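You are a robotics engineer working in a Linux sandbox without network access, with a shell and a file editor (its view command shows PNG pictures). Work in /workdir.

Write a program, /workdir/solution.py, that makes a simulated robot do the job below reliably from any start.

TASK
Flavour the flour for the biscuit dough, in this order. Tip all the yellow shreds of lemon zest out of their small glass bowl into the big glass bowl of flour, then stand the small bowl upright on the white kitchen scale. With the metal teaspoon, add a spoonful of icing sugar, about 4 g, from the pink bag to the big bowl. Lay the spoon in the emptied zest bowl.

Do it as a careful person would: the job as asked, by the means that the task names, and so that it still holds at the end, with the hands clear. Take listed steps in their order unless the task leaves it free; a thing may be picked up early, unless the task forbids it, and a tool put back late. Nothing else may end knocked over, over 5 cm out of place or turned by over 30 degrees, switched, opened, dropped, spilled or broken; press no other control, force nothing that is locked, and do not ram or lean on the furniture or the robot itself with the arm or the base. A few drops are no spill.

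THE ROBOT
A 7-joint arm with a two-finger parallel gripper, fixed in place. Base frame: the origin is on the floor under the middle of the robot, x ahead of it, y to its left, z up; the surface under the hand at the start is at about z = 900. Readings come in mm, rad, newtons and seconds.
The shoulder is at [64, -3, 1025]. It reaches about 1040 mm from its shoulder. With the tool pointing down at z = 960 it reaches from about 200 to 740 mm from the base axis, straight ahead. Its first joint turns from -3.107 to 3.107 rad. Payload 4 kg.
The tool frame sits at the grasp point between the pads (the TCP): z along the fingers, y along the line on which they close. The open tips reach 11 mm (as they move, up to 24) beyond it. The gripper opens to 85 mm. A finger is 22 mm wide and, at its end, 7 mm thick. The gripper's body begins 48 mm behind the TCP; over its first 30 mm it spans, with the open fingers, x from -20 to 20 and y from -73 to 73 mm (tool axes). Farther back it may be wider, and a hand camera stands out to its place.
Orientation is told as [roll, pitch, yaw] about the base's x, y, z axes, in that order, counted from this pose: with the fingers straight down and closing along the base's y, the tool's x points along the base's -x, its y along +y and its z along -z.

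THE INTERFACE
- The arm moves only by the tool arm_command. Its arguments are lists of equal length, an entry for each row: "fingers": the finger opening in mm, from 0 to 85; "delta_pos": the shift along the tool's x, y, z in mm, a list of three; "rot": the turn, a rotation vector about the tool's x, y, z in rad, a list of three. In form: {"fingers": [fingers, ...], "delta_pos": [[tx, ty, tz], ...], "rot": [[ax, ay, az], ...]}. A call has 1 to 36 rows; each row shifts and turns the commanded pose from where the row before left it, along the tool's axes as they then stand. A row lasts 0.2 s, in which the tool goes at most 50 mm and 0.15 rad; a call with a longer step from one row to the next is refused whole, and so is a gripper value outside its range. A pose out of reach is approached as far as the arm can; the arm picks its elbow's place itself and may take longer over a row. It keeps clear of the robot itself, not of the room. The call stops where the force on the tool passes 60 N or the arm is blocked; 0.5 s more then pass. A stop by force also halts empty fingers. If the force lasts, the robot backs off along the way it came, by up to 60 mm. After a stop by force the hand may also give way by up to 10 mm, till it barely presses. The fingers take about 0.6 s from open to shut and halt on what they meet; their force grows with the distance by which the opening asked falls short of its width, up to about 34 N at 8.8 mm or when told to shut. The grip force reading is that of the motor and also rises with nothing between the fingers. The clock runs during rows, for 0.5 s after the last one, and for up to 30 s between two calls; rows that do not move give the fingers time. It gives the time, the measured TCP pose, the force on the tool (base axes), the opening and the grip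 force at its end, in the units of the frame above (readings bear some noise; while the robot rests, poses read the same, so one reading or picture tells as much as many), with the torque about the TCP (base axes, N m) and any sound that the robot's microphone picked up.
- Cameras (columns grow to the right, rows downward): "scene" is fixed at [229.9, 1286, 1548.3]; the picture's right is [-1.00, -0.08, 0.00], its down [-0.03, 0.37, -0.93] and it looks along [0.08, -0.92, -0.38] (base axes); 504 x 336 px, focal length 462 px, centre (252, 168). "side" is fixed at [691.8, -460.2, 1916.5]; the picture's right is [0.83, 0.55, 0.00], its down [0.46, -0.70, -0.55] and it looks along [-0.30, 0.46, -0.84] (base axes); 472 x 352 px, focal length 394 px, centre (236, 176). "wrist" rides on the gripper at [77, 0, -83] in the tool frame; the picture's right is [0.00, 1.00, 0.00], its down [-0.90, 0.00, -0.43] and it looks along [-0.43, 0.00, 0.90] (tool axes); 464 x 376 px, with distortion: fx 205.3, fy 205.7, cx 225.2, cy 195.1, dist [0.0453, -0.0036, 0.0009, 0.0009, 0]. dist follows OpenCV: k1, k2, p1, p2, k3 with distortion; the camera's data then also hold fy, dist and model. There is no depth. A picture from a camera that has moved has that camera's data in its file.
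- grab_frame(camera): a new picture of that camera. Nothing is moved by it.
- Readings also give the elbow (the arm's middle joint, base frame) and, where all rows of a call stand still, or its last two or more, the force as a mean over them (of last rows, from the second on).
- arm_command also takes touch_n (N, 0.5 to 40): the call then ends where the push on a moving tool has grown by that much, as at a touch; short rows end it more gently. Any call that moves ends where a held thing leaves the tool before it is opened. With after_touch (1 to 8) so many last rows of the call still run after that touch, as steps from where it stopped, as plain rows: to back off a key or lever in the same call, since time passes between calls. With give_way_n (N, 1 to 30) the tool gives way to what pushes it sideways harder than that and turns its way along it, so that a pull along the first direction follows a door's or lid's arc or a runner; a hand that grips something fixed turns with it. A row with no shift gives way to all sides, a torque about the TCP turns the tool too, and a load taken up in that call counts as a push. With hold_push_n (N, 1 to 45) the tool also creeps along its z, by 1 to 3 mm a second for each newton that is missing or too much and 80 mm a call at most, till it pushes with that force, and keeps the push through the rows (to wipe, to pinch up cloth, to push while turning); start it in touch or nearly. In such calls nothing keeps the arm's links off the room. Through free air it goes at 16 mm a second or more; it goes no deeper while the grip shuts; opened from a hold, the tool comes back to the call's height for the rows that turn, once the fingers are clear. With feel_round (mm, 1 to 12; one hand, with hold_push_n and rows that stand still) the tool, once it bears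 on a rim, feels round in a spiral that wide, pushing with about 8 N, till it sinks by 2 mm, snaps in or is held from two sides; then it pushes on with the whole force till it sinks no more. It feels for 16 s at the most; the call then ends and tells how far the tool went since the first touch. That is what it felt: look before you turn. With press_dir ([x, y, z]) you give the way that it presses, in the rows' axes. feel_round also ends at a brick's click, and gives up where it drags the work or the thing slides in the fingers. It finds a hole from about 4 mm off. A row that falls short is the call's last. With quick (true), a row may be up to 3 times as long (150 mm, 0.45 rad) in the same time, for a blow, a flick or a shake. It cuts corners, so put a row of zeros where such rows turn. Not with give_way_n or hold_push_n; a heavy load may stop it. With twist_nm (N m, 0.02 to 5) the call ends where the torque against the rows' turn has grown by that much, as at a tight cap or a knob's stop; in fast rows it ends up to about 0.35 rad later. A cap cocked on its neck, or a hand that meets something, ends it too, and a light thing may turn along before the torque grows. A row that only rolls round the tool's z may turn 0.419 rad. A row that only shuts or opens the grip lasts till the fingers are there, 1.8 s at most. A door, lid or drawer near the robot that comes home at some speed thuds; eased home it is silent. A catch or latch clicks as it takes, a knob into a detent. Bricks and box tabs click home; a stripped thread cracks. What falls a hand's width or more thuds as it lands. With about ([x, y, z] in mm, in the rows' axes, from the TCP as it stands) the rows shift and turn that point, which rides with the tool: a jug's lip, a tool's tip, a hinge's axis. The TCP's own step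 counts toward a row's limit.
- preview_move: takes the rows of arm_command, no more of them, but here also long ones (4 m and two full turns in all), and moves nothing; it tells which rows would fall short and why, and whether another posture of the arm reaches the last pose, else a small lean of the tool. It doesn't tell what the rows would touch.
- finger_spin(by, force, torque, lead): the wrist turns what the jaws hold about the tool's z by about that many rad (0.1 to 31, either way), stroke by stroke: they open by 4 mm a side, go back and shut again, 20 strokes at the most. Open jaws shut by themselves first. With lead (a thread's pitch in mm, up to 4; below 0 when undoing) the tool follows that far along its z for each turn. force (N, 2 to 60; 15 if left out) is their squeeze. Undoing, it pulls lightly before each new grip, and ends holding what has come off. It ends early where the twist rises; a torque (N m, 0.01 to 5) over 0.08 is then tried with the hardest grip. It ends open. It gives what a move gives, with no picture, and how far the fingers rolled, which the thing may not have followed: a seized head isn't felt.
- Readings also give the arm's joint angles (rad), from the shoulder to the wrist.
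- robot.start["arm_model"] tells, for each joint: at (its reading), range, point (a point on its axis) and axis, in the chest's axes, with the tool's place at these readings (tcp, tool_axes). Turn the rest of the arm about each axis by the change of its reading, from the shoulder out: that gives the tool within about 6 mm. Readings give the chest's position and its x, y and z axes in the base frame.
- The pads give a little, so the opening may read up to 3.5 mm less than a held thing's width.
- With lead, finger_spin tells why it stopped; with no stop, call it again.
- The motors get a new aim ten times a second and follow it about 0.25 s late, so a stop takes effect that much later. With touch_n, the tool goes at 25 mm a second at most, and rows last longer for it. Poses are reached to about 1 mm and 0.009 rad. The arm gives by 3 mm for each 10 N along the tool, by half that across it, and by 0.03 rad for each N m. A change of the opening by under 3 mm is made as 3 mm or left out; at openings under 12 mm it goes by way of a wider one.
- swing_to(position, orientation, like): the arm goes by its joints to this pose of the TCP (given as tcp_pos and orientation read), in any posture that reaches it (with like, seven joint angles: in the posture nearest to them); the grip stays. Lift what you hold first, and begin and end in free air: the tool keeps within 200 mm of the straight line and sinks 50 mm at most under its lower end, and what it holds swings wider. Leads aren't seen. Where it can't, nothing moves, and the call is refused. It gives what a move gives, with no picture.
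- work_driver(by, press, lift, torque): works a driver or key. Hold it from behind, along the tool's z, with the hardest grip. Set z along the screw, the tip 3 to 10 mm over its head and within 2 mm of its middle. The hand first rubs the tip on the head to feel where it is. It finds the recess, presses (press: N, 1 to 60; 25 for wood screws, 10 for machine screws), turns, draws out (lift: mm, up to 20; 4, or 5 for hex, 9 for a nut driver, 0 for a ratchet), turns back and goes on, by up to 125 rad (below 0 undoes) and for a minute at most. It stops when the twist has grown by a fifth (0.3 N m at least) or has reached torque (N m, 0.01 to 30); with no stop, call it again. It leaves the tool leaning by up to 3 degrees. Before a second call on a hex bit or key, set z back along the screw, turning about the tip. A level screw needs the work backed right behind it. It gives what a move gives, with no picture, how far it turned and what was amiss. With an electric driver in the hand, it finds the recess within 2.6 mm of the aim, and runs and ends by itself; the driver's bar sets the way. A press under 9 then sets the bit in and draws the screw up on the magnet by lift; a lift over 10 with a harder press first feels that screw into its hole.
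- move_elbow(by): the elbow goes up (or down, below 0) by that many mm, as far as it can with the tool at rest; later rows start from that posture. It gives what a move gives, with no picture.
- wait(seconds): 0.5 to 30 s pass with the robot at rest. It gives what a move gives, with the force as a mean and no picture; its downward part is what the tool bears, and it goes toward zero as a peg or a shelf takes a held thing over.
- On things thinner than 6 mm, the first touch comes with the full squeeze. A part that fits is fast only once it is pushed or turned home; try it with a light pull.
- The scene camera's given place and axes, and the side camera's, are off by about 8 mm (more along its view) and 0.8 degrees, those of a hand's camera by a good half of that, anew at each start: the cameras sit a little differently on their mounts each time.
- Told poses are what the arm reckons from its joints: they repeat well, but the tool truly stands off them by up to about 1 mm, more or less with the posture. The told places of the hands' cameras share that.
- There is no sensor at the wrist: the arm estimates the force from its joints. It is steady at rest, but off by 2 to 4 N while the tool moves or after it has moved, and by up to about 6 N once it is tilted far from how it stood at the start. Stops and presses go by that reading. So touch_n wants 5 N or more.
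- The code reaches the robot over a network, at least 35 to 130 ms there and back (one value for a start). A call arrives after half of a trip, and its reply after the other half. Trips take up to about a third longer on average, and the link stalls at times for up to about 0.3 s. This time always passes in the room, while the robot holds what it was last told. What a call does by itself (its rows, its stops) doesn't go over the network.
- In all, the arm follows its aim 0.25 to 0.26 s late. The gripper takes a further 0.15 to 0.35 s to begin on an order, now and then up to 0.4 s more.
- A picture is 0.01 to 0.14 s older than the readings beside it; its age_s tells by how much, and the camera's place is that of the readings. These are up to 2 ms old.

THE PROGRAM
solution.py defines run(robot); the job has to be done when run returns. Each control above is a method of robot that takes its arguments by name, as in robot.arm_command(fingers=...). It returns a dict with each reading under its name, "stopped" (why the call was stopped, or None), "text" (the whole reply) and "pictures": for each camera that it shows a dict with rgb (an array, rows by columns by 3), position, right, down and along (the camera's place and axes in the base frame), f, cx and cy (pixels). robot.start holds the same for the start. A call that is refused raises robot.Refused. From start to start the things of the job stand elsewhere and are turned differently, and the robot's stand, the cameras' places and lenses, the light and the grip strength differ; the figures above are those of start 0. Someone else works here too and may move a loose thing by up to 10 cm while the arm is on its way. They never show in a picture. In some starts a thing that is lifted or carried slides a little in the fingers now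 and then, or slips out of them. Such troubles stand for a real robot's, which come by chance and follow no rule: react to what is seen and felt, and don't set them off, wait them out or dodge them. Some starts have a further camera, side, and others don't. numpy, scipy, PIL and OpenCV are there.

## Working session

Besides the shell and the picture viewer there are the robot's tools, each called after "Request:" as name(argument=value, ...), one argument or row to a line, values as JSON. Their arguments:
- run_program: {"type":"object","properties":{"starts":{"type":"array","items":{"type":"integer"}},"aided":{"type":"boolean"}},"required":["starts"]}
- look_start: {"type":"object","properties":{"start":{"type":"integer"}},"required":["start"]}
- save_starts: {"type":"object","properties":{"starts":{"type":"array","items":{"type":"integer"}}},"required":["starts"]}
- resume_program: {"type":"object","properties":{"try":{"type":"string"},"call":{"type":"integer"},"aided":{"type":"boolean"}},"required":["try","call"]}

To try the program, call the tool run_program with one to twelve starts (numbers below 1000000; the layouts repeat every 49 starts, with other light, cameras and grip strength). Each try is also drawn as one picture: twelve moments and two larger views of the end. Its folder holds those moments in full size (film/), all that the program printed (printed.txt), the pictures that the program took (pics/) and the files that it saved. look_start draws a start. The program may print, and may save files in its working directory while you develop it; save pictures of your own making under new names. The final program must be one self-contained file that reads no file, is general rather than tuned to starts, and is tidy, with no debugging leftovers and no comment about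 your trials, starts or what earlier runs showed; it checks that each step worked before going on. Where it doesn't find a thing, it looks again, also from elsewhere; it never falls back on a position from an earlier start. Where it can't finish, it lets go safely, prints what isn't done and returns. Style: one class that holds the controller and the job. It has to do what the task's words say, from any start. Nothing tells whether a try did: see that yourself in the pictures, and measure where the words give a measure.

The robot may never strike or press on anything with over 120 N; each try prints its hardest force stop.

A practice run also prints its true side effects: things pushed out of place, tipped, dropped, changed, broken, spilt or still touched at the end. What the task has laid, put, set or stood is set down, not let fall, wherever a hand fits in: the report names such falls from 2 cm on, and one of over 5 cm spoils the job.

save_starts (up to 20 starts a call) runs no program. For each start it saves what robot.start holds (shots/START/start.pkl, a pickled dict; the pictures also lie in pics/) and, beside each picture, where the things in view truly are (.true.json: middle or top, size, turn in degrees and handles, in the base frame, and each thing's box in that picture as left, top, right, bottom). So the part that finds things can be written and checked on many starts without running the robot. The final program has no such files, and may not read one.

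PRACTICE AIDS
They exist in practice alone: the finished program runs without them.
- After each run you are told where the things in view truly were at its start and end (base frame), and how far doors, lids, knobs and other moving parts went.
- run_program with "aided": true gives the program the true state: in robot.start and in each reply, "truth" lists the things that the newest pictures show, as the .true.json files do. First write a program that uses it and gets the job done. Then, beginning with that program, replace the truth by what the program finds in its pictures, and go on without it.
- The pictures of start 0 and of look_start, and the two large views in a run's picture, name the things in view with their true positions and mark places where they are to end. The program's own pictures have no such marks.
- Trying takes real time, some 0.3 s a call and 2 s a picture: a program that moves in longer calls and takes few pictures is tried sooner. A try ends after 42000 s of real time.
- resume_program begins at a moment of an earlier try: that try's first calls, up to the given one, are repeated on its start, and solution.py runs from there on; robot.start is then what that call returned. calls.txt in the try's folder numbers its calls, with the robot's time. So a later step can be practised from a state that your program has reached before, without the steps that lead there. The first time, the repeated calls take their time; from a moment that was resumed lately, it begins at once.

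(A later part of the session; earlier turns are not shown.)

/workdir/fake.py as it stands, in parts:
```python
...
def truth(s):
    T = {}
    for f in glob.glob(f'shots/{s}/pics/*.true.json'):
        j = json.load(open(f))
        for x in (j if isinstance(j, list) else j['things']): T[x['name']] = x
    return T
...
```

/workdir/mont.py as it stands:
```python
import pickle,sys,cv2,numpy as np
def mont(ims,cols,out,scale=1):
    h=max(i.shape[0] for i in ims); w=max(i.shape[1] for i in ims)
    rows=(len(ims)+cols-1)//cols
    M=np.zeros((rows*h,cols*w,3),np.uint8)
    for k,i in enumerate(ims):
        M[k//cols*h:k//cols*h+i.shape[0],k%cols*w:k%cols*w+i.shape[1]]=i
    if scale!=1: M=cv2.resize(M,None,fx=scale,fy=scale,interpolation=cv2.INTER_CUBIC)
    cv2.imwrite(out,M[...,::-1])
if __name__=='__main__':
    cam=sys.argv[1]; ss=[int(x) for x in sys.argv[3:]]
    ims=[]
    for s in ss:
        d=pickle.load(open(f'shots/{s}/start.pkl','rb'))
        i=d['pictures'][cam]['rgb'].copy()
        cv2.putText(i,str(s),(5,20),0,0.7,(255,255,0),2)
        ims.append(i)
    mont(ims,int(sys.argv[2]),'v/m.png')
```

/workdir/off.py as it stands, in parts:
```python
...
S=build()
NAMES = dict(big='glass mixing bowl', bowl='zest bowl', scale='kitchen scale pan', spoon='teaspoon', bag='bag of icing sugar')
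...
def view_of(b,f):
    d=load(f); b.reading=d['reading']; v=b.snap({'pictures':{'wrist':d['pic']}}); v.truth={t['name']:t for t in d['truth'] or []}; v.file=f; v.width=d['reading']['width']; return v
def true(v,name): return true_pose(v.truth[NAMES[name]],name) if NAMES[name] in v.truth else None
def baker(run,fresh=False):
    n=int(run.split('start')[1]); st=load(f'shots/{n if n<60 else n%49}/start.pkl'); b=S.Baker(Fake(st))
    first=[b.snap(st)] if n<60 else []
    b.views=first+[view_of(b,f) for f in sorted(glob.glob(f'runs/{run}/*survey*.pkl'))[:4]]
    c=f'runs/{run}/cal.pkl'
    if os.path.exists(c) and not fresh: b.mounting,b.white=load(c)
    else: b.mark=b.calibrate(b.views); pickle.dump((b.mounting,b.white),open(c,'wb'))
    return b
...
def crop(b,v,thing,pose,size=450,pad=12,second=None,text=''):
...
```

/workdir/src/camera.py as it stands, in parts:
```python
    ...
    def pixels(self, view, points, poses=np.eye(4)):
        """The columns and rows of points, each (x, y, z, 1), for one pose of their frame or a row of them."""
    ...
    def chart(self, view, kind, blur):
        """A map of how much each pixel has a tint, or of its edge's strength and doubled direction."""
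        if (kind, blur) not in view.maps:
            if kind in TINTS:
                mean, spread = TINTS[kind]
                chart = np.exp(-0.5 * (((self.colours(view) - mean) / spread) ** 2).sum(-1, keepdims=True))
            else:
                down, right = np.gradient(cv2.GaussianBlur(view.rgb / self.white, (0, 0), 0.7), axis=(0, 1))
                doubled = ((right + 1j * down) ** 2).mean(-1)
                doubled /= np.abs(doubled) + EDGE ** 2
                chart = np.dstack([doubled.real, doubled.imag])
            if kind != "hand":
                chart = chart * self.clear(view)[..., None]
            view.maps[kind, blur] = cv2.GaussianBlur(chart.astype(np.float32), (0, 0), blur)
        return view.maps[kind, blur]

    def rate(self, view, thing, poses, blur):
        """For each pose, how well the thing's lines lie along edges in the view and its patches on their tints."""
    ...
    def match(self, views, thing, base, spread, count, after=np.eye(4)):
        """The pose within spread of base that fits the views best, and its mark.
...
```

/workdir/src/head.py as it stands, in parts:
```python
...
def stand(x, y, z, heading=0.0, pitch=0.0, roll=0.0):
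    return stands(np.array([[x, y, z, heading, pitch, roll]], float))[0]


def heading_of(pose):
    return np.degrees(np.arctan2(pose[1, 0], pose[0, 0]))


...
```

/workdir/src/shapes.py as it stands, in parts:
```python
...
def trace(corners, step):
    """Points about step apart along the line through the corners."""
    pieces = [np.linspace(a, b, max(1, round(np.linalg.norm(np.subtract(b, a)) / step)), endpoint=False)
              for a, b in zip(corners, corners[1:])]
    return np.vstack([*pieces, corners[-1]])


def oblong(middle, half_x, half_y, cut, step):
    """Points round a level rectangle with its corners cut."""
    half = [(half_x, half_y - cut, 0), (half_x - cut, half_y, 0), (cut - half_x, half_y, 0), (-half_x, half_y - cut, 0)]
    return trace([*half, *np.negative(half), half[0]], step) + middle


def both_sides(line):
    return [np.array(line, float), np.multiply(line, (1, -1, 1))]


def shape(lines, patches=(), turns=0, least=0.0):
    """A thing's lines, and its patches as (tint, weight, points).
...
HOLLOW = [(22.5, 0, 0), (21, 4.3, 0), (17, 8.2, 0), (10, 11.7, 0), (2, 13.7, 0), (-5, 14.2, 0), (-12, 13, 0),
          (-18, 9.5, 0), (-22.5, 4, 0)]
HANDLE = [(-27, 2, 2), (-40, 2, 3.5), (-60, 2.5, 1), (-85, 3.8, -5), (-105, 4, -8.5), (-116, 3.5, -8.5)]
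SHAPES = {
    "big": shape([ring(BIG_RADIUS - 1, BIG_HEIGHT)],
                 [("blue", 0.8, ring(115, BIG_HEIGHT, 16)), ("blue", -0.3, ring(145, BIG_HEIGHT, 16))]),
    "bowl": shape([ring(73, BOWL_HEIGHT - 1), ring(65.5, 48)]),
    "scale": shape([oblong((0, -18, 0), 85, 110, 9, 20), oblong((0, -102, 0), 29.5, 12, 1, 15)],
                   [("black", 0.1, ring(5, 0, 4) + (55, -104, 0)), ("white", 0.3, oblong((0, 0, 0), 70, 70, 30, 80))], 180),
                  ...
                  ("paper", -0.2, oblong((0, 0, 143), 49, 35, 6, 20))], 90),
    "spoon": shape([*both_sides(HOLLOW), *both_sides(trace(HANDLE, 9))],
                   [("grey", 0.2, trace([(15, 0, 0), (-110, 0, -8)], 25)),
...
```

```bash
cd /workdir && export OMP_NUM_THREADS=1 OPENBLAS_NUM_THREADS=1; python t/ev.py bag "02[01]*/*=bag" | awk '{$1=substr($1,5,12) substr($1,length($1)-14); print}' > v/bag.txt; cp v/m.png v/m1.png; wc -l v/bag.txt; grep -c '<<<<' v/bag.txt; awk 'NR%3==0' v/bag.txt; grep '<<<<' v/bag.txt;  python t/ev.py spoon "02[01]*/*=spoon" | grep -v 'start40/1' | awk '{$1=substr($1,5,12) substr($1,length($1)-14); print}' > v/spoon.txt; wc -l v/spoon.txt;  awk 'NR%3==0' v/spoon.txt; echo; grep '<<<<' v/spoon.txt
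```

```text
118 v/bag.txt
1
start13/088_irm.recheck=bag [-0.2 -1.1 0.4] mark 0.68 true 0.62 tilt 0 0.2s
start15/049_e.look_from=bag [-1.3 -1. -0. ] mark 0.78 true 0.72 tilt 0 0.2s
start15/105_irm.recheck=bag [-0.9 -1.1 0.8] mark 0.67 true 0.62 tilt 0 0.2s
start19/073_irm.recheck=bag [ 1. -150.2 -3.8] mark 0.64 true 0.42 tilt 0 0.2s <<<<
start19/131_irm.recheck=bag [-2.3 -3. -0.8] mark 0.63 true 0.46 tilt 0 0.2s
start25/088_irm.recheck=bag [-1.5 -0.7 0.3] mark 0.67 true 0.61 tilt 0 0.2s
start25/148_irm.recheck=bag [-1.5 -0.8 0.8] mark 0.67 true 0.60 tilt 0 0.2s
start26/092_irm.recheck=bag [-2. -2.1 0.4] mark 0.75 true 0.58 tilt 0 0.2s
start28/049_e.look_from=bag [-0.5 -2.1 0.3] mark 0.84 true 0.70 tilt 0 0.2s
start28/106_irm.recheck=bag [-0.7 -0.8 0.3] mark 0.77 true 0.70 tilt 0 0.2s
start34/048_irm.recheck=bag [-2.3 -1.5 0.5] mark 0.58 true 0.47 tilt 0 0.2s
start34/111_e.look_from=bag [-0.5 -1.9 0.9] mark 0.74 true 0.66 tilt 0 0.2s
start34/160_e.look_from=bag [-0.4 -2.1 1.3] mark 0.73 true 0.62 tilt 0 0.2s
start34/205_e.look_from=bag [-0.1 -2. 0.7] mark 0.72 true 0.63 tilt 0 0.2s
start35/029_irm.recheck=bag [-0.4 -1.4 0.2] mark 0.71 true 0.60 tilt 0 0.2s
start35/084_e.look_from=bag [-1.3 -1.7 0.6] mark 0.77 true 0.68 tilt 0 0.2s
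start35/129_e.look_from=bag [-1. -1.7 0.6] mark 0.75 true 0.65 tilt 0 0.2s
start35/174_e.look_from=bag [-1. -1.5 0.5] mark 0.77 true 0.69 tilt 0 0.2s
start37/008_e.look_from=bag [-1. -1.4 1.8] mark 0.76 true 0.72 tilt 0 0.2s
start37/063_e.look_from=bag [ 0.5 -4.2 -0.5] mark 0.79 true 0.59 tilt 0 0.2s
start37/108_e.look_from=bag [ 0.2 -4.2 -0.4] mark 0.78 true 0.60 tilt 0 0.2s
start37/153_e.look_from=bag [ 0.5 -4.3 -0.8] mark 0.78 true 0.58 tilt 0 0.2s
start38/008_e.look_from=bag [-2.1 -1.9 0.8] mark 0.74 true 0.60 tilt 0 0.2s
start38/070_e.look_from=bag [ 0.3 -1.4 -0.5] mark 0.85 true 0.73 tilt 0 0.2s
start38/144_e.look_from=bag [ 0.1 -1.9 -0.4] mark 0.79 true 0.64 tilt 0 0.2s
start38/193_e.look_from=bag [ 0. -2. -0.] mark 0.78 true 0.65 tilt 0 0.2s
start39/008_e.look_from=bag [-0.1 -1. 1.1] mark 0.77 true 0.72 tilt 0 0.2s
start39/057_e.look_from=bag [-2.5 -0.4 1.7] mark 0.78 true 0.71 tilt 0 0.2s
start39/081_e.look_from=bag [-2. -0.9 2. ] mark 0.78 true 0.72 tilt 0 0.2s
start39/105_e.look_from=bag [-2.3 -0.5 1.9] mark 0.79 true 0.70 tilt 0 0.2s
start40/008_e.look_from=bag [-0.5 -0.3 0.5] mark 0.77 true 0.74 tilt 0 0.2s
start40/073_irm.recheck=bag [ 0.3 -0.6 1.4] mark 0.64 true 0.60 tilt 0 0.2s
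start40/122_e.look_from=bag [-0. -1. 1.8] mark 0.79 true 0.74 tilt 0 0.2s
start40/167_e.look_from=bag [-0.5 -0.4 1.2] mark 0.78 true 0.76 tilt 0 0.2s
start40/213_e.look_from=bag [-1.5 -0.4 1.4] mark 0.78 true 0.72 tilt 0 0.2s
start46/051_irm.recheck=bag [-0. 0.6 1.2] mark 0.64 true 0.60 tilt 0 0.2s
start46/117_irm.recheck=bag [0.3 0.1 1.8] mark 0.64 true 0.59 tilt 0 0.2s
start47/044_irm.recheck=bag [-1.3 -2.2 1.9] mark 0.65 true 0.53 tilt 0 0.2s
start47/115_irm.recheck=bag [-3. -1.8 0.2] mark 0.66 true 0.45 tilt 0 0.2s
start19/073_irm.recheck=bag [ 1. -150.2 -3.8] mark 0.64 true 0.42 tilt 0 0.2s <<<<
158 v/spoon.txt
start13/062_m.recheck=spoon [ 2. -0.4 -0.1] mark 0.83 true 0.72 tilt 0 0.2s
start15/061_m.recheck=spoon [ 0.9 -0.3 -0.3] mark 0.83 true 0.79 tilt 0 0.2s
start19/065_m.recheck=spoon [ 0.3 -1.3 -0.8] mark 0.80 true 0.74 tilt 0 0.2s
start25/071_look_from=spoon [0.4 0.7 0.6] mark 0.95 true 0.94 tilt 13 0.2s
start26/053_look_from=spoon [-1. 2.8 1.3] mark 1.00 true 0.97 tilt 0 0.2s
start26/075_look_from=spoon [0.2 1.7 1. ] mark 0.92 true 0.88 tilt 13 0.2s
start28/053_look_from=spoon [0. 1.5 0.5] mark 0.99 true 0.98 tilt 0 0.2s
start28/123_look_from=spoon [-0.7 -0.6 -0. ] mark 0.97 true 0.95 tilt 5 0.2s
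start28/145_look_from=spoon [ 14. 104.2 -84.7] mark 0.84 true 0.81 tilt 5 0.2s <<<<
start34/012_look_from=spoon [ 2. -0.9 -1.4] mark 1.02 true 0.98 tilt 0 0.2s
start34/031_look_from=spoon [5.4 4.8 1.4] mark 0.94 true 0.91 tilt 18 0.2s <<<<
start34/114_look_from=spoon [20.8 2.6 1.6] mark 0.83 true 0.60 tilt 18 0.2s <<<<
start34/133_look_from=spoon [ 6.7 1.9 -1.6] mark 0.87 true 0.67 tilt 18 0.2s <<<<
start34/153_m.recheck=spoon [ 2.9 -2.6 -1.8] mark 0.74 true 0.68 tilt 18 0.2s
start34/178_look_from=spoon [ 5.6 0.6 -2.7] mark 0.88 true 0.68 tilt 18 0.2s <<<<
start34/198_m.recheck=spoon [ 2.8 -3.5 -3. ] mark 0.82 true 0.68 tilt 18 0.2s
start34/223_look_from=spoon [ 4.1 0.9 -2.8] mark 0.87 true 0.67 tilt 18 0.2s
start35/017_m.recheck=spoon [ 2.1 -0.9 -0.1] mark 0.81 true 0.76 tilt 0 0.2s
start35/092_m.recheck=spoon [5.3 1.4 2.2] mark 0.76 true 0.63 tilt 31 0.2s <<<<
start35/117_look_from=spoon [44. 71.7 91.2] mark 0.81 true 0.76 tilt 31 0.2s <<<<
start35/137_m.recheck=spoon [ -90.8 99.7 -155.9] mark 0.74 true 0.65 tilt 31 0.2s <<<<
start35/162_look_from=spoon [35.2 81.9 96.9] mark 0.82 true 0.75 tilt 31 0.2s <<<<
start35/182_m.recheck=spoon [ 4.3 123.9 8.1] mark 0.80 true 0.65 tilt 31 0.2s <<<<
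start35/207_look_from=spoon [ 28.9 87. 101.2] mark 0.83 true 0.74 tilt 31 0.2s <<<<
start37/017_m.recheck=spoon [2.7 0.1 0.8] mark 0.86 true 0.74 tilt 0 0.2s
start37/036_look_from=spoon [ 3. -1.6 -0.3] mark 0.96 true 0.89 tilt 176 0.2s
start37/056_m.recheck=spoon [ -24.4 45.7 -118.8] mark 0.80 true 0.75 tilt 176 0.2s <<<<
start37/081_look_from=spoon [ 3. -2.1 -0.7] mark 0.97 true 0.90 tilt 176 0.2s
start37/101_m.recheck=spoon [ -30.8 50.1 -126.2] mark 0.79 true 0.76 tilt 176 0.2s <<<<
start37/126_look_from=spoon [ 3.4 -1.5 -0.6] mark 0.96 true 0.91 tilt 176 0.2s
start37/146_m.recheck=spoon [ 3.1 -2.7 -1.2] mark 0.79 true 0.72 tilt 176 0.2s
start37/171_look_from=spoon [ 3.2 -1.8 -0.5] mark 0.93 true 0.85 tilt 176 0.2s
start37/191_m.recheck=spoon [ 2.7 -2.7 -1.1] mark 0.81 true 0.75 tilt 176 0.2s
start38/027_look_from=spoon [2.4 0.7 1. ] mark 0.84 true 0.78 tilt 0 0.2s
start38/049_look_from=spoon [ 1.7 -0.4 -0.2] mark 1.01 true 0.99 tilt 5 0.2s
start38/062_m.recheck=spoon [ 1.1 -0.3 -0.6] mark 0.91 true 0.78 tilt 5 0.2s
start38/083_m.recheck=spoon [0.4 0.5 0.3] mark 0.79 true 0.77 tilt 0 0.2s
start38/107_m.recheck=spoon [-65.7 99.1 177.9] mark 0.78 true 0.50 tilt 33 0.2s <<<<
start38/132_look_from=spoon [ 76.5 -23.1 -65.9] mark 0.83 true 0.71 tilt 34 0.2s <<<<
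start38/152_m.recheck=spoon [-102.8 97.6 -176.3] mark 0.70 true 0.68 tilt 34 0.2s <<<<
start38/179_look_from=spoon [ 76. -31.4 -68.3] mark 0.82 true 0.74 tilt 34 0.2s <<<<
start38/204_look_from=spoon [ 85.3 4.5 -49. ] mark 0.78 true 0.77 tilt 34 0.2s <<<<
start39/017_m.recheck=spoon [ 6.3 -2.9 -0. ] mark 0.77 true 0.58 tilt 1 0.2s <<<<
start39/036_m.recheck=spoon [-0.1 0.5 0.1] mark 0.80 true 0.75 tilt 13 0.2s
start39/060_look_from=spoon [ -95.5 -144.9 92.6] mark 0.52 true 0.03 tilt 18 0.2s <<<<
start39/084_look_from=spoon [ -94.7 -146. 92.5] mark 0.52 true 0.04 tilt 18 0.2s <<<<
start39/108_look_from=spoon [ -94.4 -146.2 92.2] mark 0.52 true 0.05 tilt 18 0.2s <<<<
start40/012_look_from=spoon [3. 2.6 0.3] mark 0.93 true 0.82 tilt 0 0.2s
start40/200_look_from=spoon [45.8 60.6 91.2] mark 0.85 true 0.58 tilt 33 0.2s <<<<
start40/221_m.recheck=spoon [ 35.4 50. -17.9] mark 0.72 true 0.51 tilt 35 0.2s <<<<
start46/021_m.recheck=spoon [2.7 2.5 0.9] mark 0.83 true 0.58 tilt 0 0.2s
start47/027_look_from=spoon [ 4.2 3.5 -1.1] mark 0.79 true 0.72 tilt 0 0.2s <<<<

start13/053_look_from=spoon [ 6.1 -6.8 -1.3] mark 0.90 true 0.77 tilt 0 0.2s <<<<
start19/056_look_from=spoon [ 5.3 -7.6 -1.7] mark 0.86 true 0.78 tilt 0 0.2s <<<<
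start28/145_look_from=spoon [ 14. 104.2 -84.7] mark 0.84 true 0.81 tilt 5 0.2s <<<<
start34/021_m.recheck=spoon [39.1 13.2 9.4] mark 0.58 true 0.46 tilt 18 0.2s <<<<
start34/031_look_from=spoon [5.4 4.8 1.4] mark 0.94 true 0.91 tilt 18 0.2s <<<<
start34/036_m.recheck=spoon [1.3 4.9 1.8] mark 0.79 true 0.70 tilt 18 0.2s <<<<
start34/114_look_from=spoon [20.8 2.6 1.6] mark 0.83 true 0.60 tilt 18 0.2s <<<<
start34/118_look_from=spoon [ 5.2 0.5 -2.8] mark 0.90 true 0.67 tilt 18 0.2s <<<<
start34/123_m.recheck=spoon [ 4. -3.3 -2.8] mark 0.80 true 0.68 tilt 18 0.2s <<<<
start34/133_look_from=spoon [ 6.7 1.9 -1.6] mark 0.87 true 0.67 tilt 18 0.2s <<<<
start34/148_look_from=spoon [ 6.9 1.6 -2.1] mark 0.88 true 0.69 tilt 18 0.2s <<<<
start34/163_look_from=spoon [ 6. 1.6 -2.1] mark 0.88 true 0.69 tilt 18 0.2s <<<<
start34/178_look_from=spoon [ 5.6 0.6 -2.7] mark 0.88 true 0.68 tilt 18 0.2s <<<<
start34/193_look_from=spoon [ 5.8 0.5 -2.7] mark 0.86 true 0.68 tilt 18 0.2s <<<<
start34/208_look_from=spoon [ 6.7 2.6 -1.5] mark 0.88 true 0.67 tilt 18 0.2s <<<<
start34/228_m.recheck=spoon [ 4.4 -3. -2.6] mark 0.79 true 0.67 tilt 18 0.2s <<<<
start35/087_look_from=spoon [36.5 77.8 94.2] mark 0.84 true 0.71 tilt 31 0.2s <<<<
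start35/092_m.recheck=spoon [5.3 1.4 2.2] mark 0.76 true 0.63 tilt 31 0.2s <<<<
start35/102_look_from=spoon [ 26.6 87.8 103.3] mark 0.81 true 0.70 tilt 31 0.2s <<<<
start35/107_m.recheck=spoon [5. 0.7 1.8] mark 0.73 true 0.59 tilt 31 0.2s <<<<
start35/117_look_from=spoon [44. 71.7 91.2] mark 0.81 true 0.76 tilt 31 0.2s <<<<
start35/122_m.recheck=spoon [ -4.1 126.4 9.5] mark 0.74 true 0.66 tilt 31 0.2s <<<<
start35/132_look_from=spoon [ 29.5 86.2 101. ] mark 0.82 true 0.75 tilt 31 0.2s <<<<
start35/137_m.recheck=spoon [ -90.8 99.7 -155.9] mark 0.74 true 0.65 tilt 31 0.2s <<<<
start35/147_look_from=spoon [ 35.8 -82.1 -96.5] mark 0.83 true 0.67 tilt 31 0.2s <<<<
start35/152_m.recheck=spoon [ 11.3 131. 9.9] mark 0.72 true 0.60 tilt 31 0.2s <<<<
start35/162_look_from=spoon [35.2 81.9 96.9] mark 0.82 true 0.75 tilt 31 0.2s <<<<
start35/167_m.recheck=spoon [ 4. 126.1 8.7] mark 0.78 true 0.65 tilt 31 0.2s <<<<
start35/177_look_from=spoon [32.2 83.7 98.8] mark 0.83 true 0.74 tilt 31 0.2s <<<<
start35/182_m.recheck=spoon [ 4.3 123.9 8.1] mark 0.80 true 0.65 tilt 31 0.2s <<<<
start35/192_look_from=spoon [ 30.5 -87.4 -100.3] mark 0.84 true 0.68 tilt 31 0.2s <<<<
start35/197_m.recheck=spoon [ -0. 121.8 8.3] mark 0.75 true 0.63 tilt 31 0.2s <<<<
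start35/207_look_from=spoon [ 28.9 87. 101.2] mark 0.83 true 0.74 tilt 31 0.2s <<<<
start35/212_m.recheck=spoon [ -0.7 118.5 6.3] mark 0.79 true 0.64 tilt 31 0.2s <<<<
start37/032_look_from=spoon [102.4 -80.9 87. ] mark 0.84 true 0.51 tilt 176 0.2s <<<<
start37/041_m.recheck=spoon [ -25.3 45.4 -119. ] mark 0.81 true 0.75 tilt 176 0.2s <<<<
start37/056_m.recheck=spoon [ -24.4 45.7 -118.8] mark 0.80 true 0.75 tilt 176 0.2s <<<<
start37/071_m.recheck=spoon [ -17.4 51.6 -116.8] mark 0.79 true 0.71 tilt 176 0.2s <<<<
start37/101_m.recheck=spoon [ -30.8 50.1 -126.2] mark 0.79 true 0.76 tilt 176 0.2s <<<<
start38/017_m.recheck=spoon [1.3 7.8 3.3] mark 0.62 true 0.37 tilt 3 0.2s <<<<
start38/102_look_from=spoon [57.2 62. 81.2] mark 0.83 true 0.74 tilt 33 0.2s <<<<
start38/107_m.recheck=spoon [-65.7 99.1 177.9] mark 0.78 true 0.50 tilt 33 0.2s <<<<
start38/117_look_from=spoon [54.2 71.3 87.4] mark 0.83 true 0.74 tilt 32 0.2s <<<<
start38/132_look_from=spoon [ 76.5 -23.1 -65.9] mark 0.83 true 0.71 tilt 34 0.2s <<<<
start38/147_look_from=spoon [ 72.7 -43.1 -76.3] mark 0.82 true 0.75 tilt 34 0.2s <<<<
start38/152_m.recheck=spoon [-102.8 97.6 -176.3] mark 0.70 true 0.68 tilt 34 0.2s <<<<
start38/162_look_from=spoon [ 76.1 -33.4 -69.5] mark 0.82 true 0.79 tilt 34 0.2s <<<<
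start38/168_m.recheck=spoon [-13.8 1. 0.3] mark 0.82 true 0.65 tilt 34 0.2s <<<<
start38/179_look_from=spoon [ 76. -31.4 -68.3] mark 0.82 true 0.74 tilt 34 0.2s <<<<
start38/185_m.recheck=spoon [-11.6 3.3 1.1] mark 0.82 true 0.57 tilt 34 0.2s <<<<
start38/196_look_from=spoon [ 66.7 -54. -80.8] mark 0.80 true 0.76 tilt 34 0.2s <<<<
start38/204_look_from=spoon [ 85.3 4.5 -49. ] mark 0.78 true 0.77 tilt 34 0.2s <<<<
start38/212_look_from=spoon [ 82.2 -21.5 -62.7] mark 0.79 true 0.78 tilt 34 0.2s <<<<
start39/012_look_from=spoon [0.7 5.1 2.1] mark 0.93 true 0.86 tilt 0 0.2s <<<<
start39/017_m.recheck=spoon [ 6.3 -2.9 -0. ] mark 0.77 true 0.58 tilt 1 0.2s <<<<
start39/048_look_from=spoon [-106.3 -171.7 66.4] mark 0.04 true 0.00 tilt 18 0.2s <<<<
start39/052_look_from=spoon [ -91.5 -144.2 88.1] mark 0.51 true 0.00 tilt 18 0.2s <<<<
start39/060_look_from=spoon [ -95.5 -144.9 92.6] mark 0.52 true 0.03 tilt 18 0.2s <<<<
start39/068_look_from=spoon [ -95.2 -145.5 92.3] mark 0.50 true 0.05 tilt 18 0.2s <<<<
start39/076_look_from=spoon [ -95. -144.1 92.5] mark 0.51 true 0.03 tilt 18 0.2s <<<<
start39/084_look_from=spoon [ -94.7 -146. 92.5] mark 0.52 true 0.04 tilt 18 0.2s <<<<
start39/092_look_from=spoon [ -95. -145.6 92.7] mark 0.53 true 0.04 tilt 18 0.2s <<<<
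start39/100_look_from=spoon [ -94.8 -146.2 92.3] mark 0.53 true 0.04 tilt 18 0.2s <<<<
start39/108_look_from=spoon [ -94.4 -146.2 92.2] mark 0.52 true 0.05 tilt 18 0.2s <<<<
start39/116_look_from=spoon [ -94.4 -146. 92.3] mark 0.52 true 0.04 tilt 18 0.2s <<<<
start39/124_look_from=spoon [ -94.8 -146.1 92.3] mark 0.51 true 0.05 tilt 18 0.2s <<<<
start40/200_look_from=spoon [45.8 60.6 91.2] mark 0.85 true 0.58 tilt 33 0.2s <<<<
start40/205_m.recheck=spoon [ 27.8 57. -12.3] mark 0.72 true 0.61 tilt 33 0.2s <<<<
start40/216_look_from=spoon [53.1 53.9 86.2] mark 0.85 true 0.54 tilt 35 0.2s <<<<
start40/221_m.recheck=spoon [ 35.4 50. -17.9] mark 0.72 true 0.51 tilt 35 0.2s <<<<
start46/012_look_from=spoon [6.4 2.3 0.4] mark 0.99 true 0.82 tilt 0 0.2s <<<<
start47/017_m.recheck=spoon [ 9.2 -0.9 -0.5] mark 0.83 true 0.59 tilt 0 0.2s <<<<
start47/027_look_from=spoon [ 4.2 3.5 -1.1] mark 0.79 true 0.72 tilt 0 0.2s <<<<
```

```bash
cd /workdir && python - <<'E'
s=open('/workdir/src/camera.py').read()
s=s.replace('''                doubled /= np.abs(doubled) + EDGE ** 2
                chart = np.dstack([doubled.real, doubled.imag])
''','''                doubled /= np.abs(doubled) + EDGE ** 2
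                chart = np.dstack([1 - np.abs(doubled)] if kind == "calm" else [doubled.real, doubled.imag])
''')
open('/workdir/src/camera.py','w').write(s)
s=open('/workdir/src/shapes.py').read()
i=s.index('    "spoon": shape('); j=s.index('}\nFINGERS')
s=s[:i]+'''    "spoon": shape([*both_sides(HOLLOW), *both_sides(trace(HANDLE, 22))],
                   [("grey", 0.2, trace([(15, 0, 0), (-110, 0, -8)], 25)),
                    ("calm", 0.6, np.vstack([*both_sides(np.add(HOLLOW[:-1], (0, 0, 0)) * 1.27)])),
                    ("calm", 0.4, np.vstack([*both_sides(np.add(HANDLE[1:], (0, 5, 0))), [(-122, 0, -8.5)] * 4])),
                    ("counter", 0.2, oblong((-50, 0, -8), 80, 22, 14, 50))], 180),
'''+s[j:]
open('/workdir/src/shapes.py','w').write(s)
E
cat > t/ev.py <<'E'
import sys; sys.path.insert(0,'.')
from off import *
from multiprocessing import Pool
np.set_printoptions(suppress=True,linewidth=200)
name=sys.argv[1]; th=S.SHAPES[name]
S.EDGE=float(os.environ.get('EDGE',0.04))
def err(p,t):
    d=(np.linalg.inv(t)@p); h=S.heading_of(d)
    h=0 if not th.turns else (h+th.turns)%(2*th.turns)-th.turns
    return np.r_[(d[:2,3] if th.turns else (p-t)[:2,3]),h]
def one(f):
    b=baker(f.split('/')[1]); v=view_of(b,f); t=true(v,name)
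    if t is None: return
    tl=v.truth[NAMES[name]].get('tilt',0)
    if 20<tl<170: return
    u,w=b.pixels(v,t[:,3][None])
    if not (0<u<464 and 0<w<376): return
    base=S.stand(*(t[:3,3]+np.r_[np.random.default_rng(len(f)).uniform(-70,70,2),0]))
    p,m=b.match([v],th,base,(130,130,0,th.turns,0,0),30000 if th.turns else 4000)
    e=err(p,t); bad=np.hypot(*e[:2])>LIM or abs(e[2])>5
    return f,e,m,b.rate(v,th,t[None],1)[0],tl,crop(b,v,th,p,second=t,text='%.2f'%m) if bad else None
LIM=float(os.environ.get('LIM',5))
fs=[f for pat in sys.argv[2:] for f in sorted(glob.glob('runs/'+pat+'.pkl'))]
cv2.setNumThreads(1)
with Pool(2) as P: R=[r for r in P.map(one,fs) if r]
for key in ('locate','recheck'):
    G=[r for r in R if key in r[0] and r[5] is None]
    if G:
        e=np.array([r[1] for r in G]); print(key,len(G),'mean',e.mean(0).round(1),'sd',e.std(0).round(1),'marks',np.percentile([r[2] for r in G],(0,10,50,100)).round(2))
B=[r for r in R if r[5] is not None]
for f,e,m,mt,tl,_ in B[:24]: print(f[9:20],f[-22:-4],e.round(1),'%.2f true %.2f tilt %d'%(m,mt,tl))
if B: mont([r[5] for r in B][:16],4,'v/m.png')
E
export OMP_NUM_THREADS=1 OPENBLAS_NUM_THREADS=1; python t/ev.py spoon "020*/*=spoon" "021*/0[0-5]*=spoon"
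```

```text
locate 8 mean [ 1.6 -0.1 -0.5] sd [1.2 1.6 1.8] marks [1.51 1.51 1.55 1.63]
recheck 21 mean [0.8 1.4 0.6] sd [1.1 1.  1. ] marks [1.51 1.55 1.59 1.67]
start13/053 te.look_from=spoon [ 55.7  16.5 120.6] 1.33 true 1.17 tilt 0
start13/058 firm.recheck=spoon [-28.4  52.9 -74.6] 1.34 true 1.48 tilt 0
start13/062 firm.recheck=spoon [ 23.8 -34.6 -84.6] 1.37 true 1.48 tilt 0
start15/052 te.look_from=spoon [ -92.4    1.  -168.7] 1.38 true 1.31 tilt 0
start19/056 te.look_from=spoon [ 27.7  86.1 119.3] 1.35 true 1.18 tilt 0
start19/061 firm.recheck=spoon [-39.3 149.2  86.9] 1.36 true 1.55 tilt 0
start19/065 firm.recheck=spoon [11.9 90.9 98.9] 1.35 true 1.53 tilt 0
start25/055 te.look_from=spoon [-134.   -74.1  -31.2] 1.36 true 1.56 tilt 0
start25/060 firm.recheck=spoon [-53.6 -53.7   2.8] 1.36 true 1.14 tilt 13
start25/071 te.look_from=spoon [ 66.5  69.1 149. ] 1.36 true 1.50 tilt 13
start26/053 te.look_from=spoon [-156.5    8.5  173.1] 1.41 true 1.45 tilt 0
start26/075 te.look_from=spoon [ 21.6  68.  163.9] 1.34 true 1.46 tilt 13
start28/062 firm.recheck=spoon [ 11.9 -59.2  33.6] 1.36 true 1.50 tilt 0
start28/128 firm.recheck=spoon [ 38.1  41.8 -13.7] 1.36 true 1.60 tilt 5
start28/132 firm.recheck=spoon [ 16.4  40.5 -27.5] 1.36 true 1.53 tilt 5
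start28/145 te.look_from=spoon [  67.7 -102.2  141.7] 1.37 true 1.20 tilt 5
start28/150 firm.recheck=spoon [-84.7 -91.2 145.6] 1.36 true 1.30 tilt 5
start28/154 firm.recheck=spoon [  9.9 -47.3  40.6] 1.35 true 1.29 tilt 5
start34/021 firm.recheck=spoon [ 50.1  95.3 -32.1] 1.33 true 1.04 tilt 18
start34/031 te.look_from=spoon [  87.4   26.5 -173.8] 1.33 true 1.43 tilt 18
start34/036 firm.recheck=spoon [1.3 4.8 1.9] 1.58 true 1.40 tilt 18
start34/040 firm.recheck=spoon [ 5.  -2.3 40.4] 1.37 true 1.43 tilt 18
start37/012 te.look_from=spoon [ 62.7  28.3 -20.6] 1.34 true 1.39 tilt 0
start37/032 te.look_from=spoon [19.  90.9 34.2] 1.43 true 0.78 tilt 176
```

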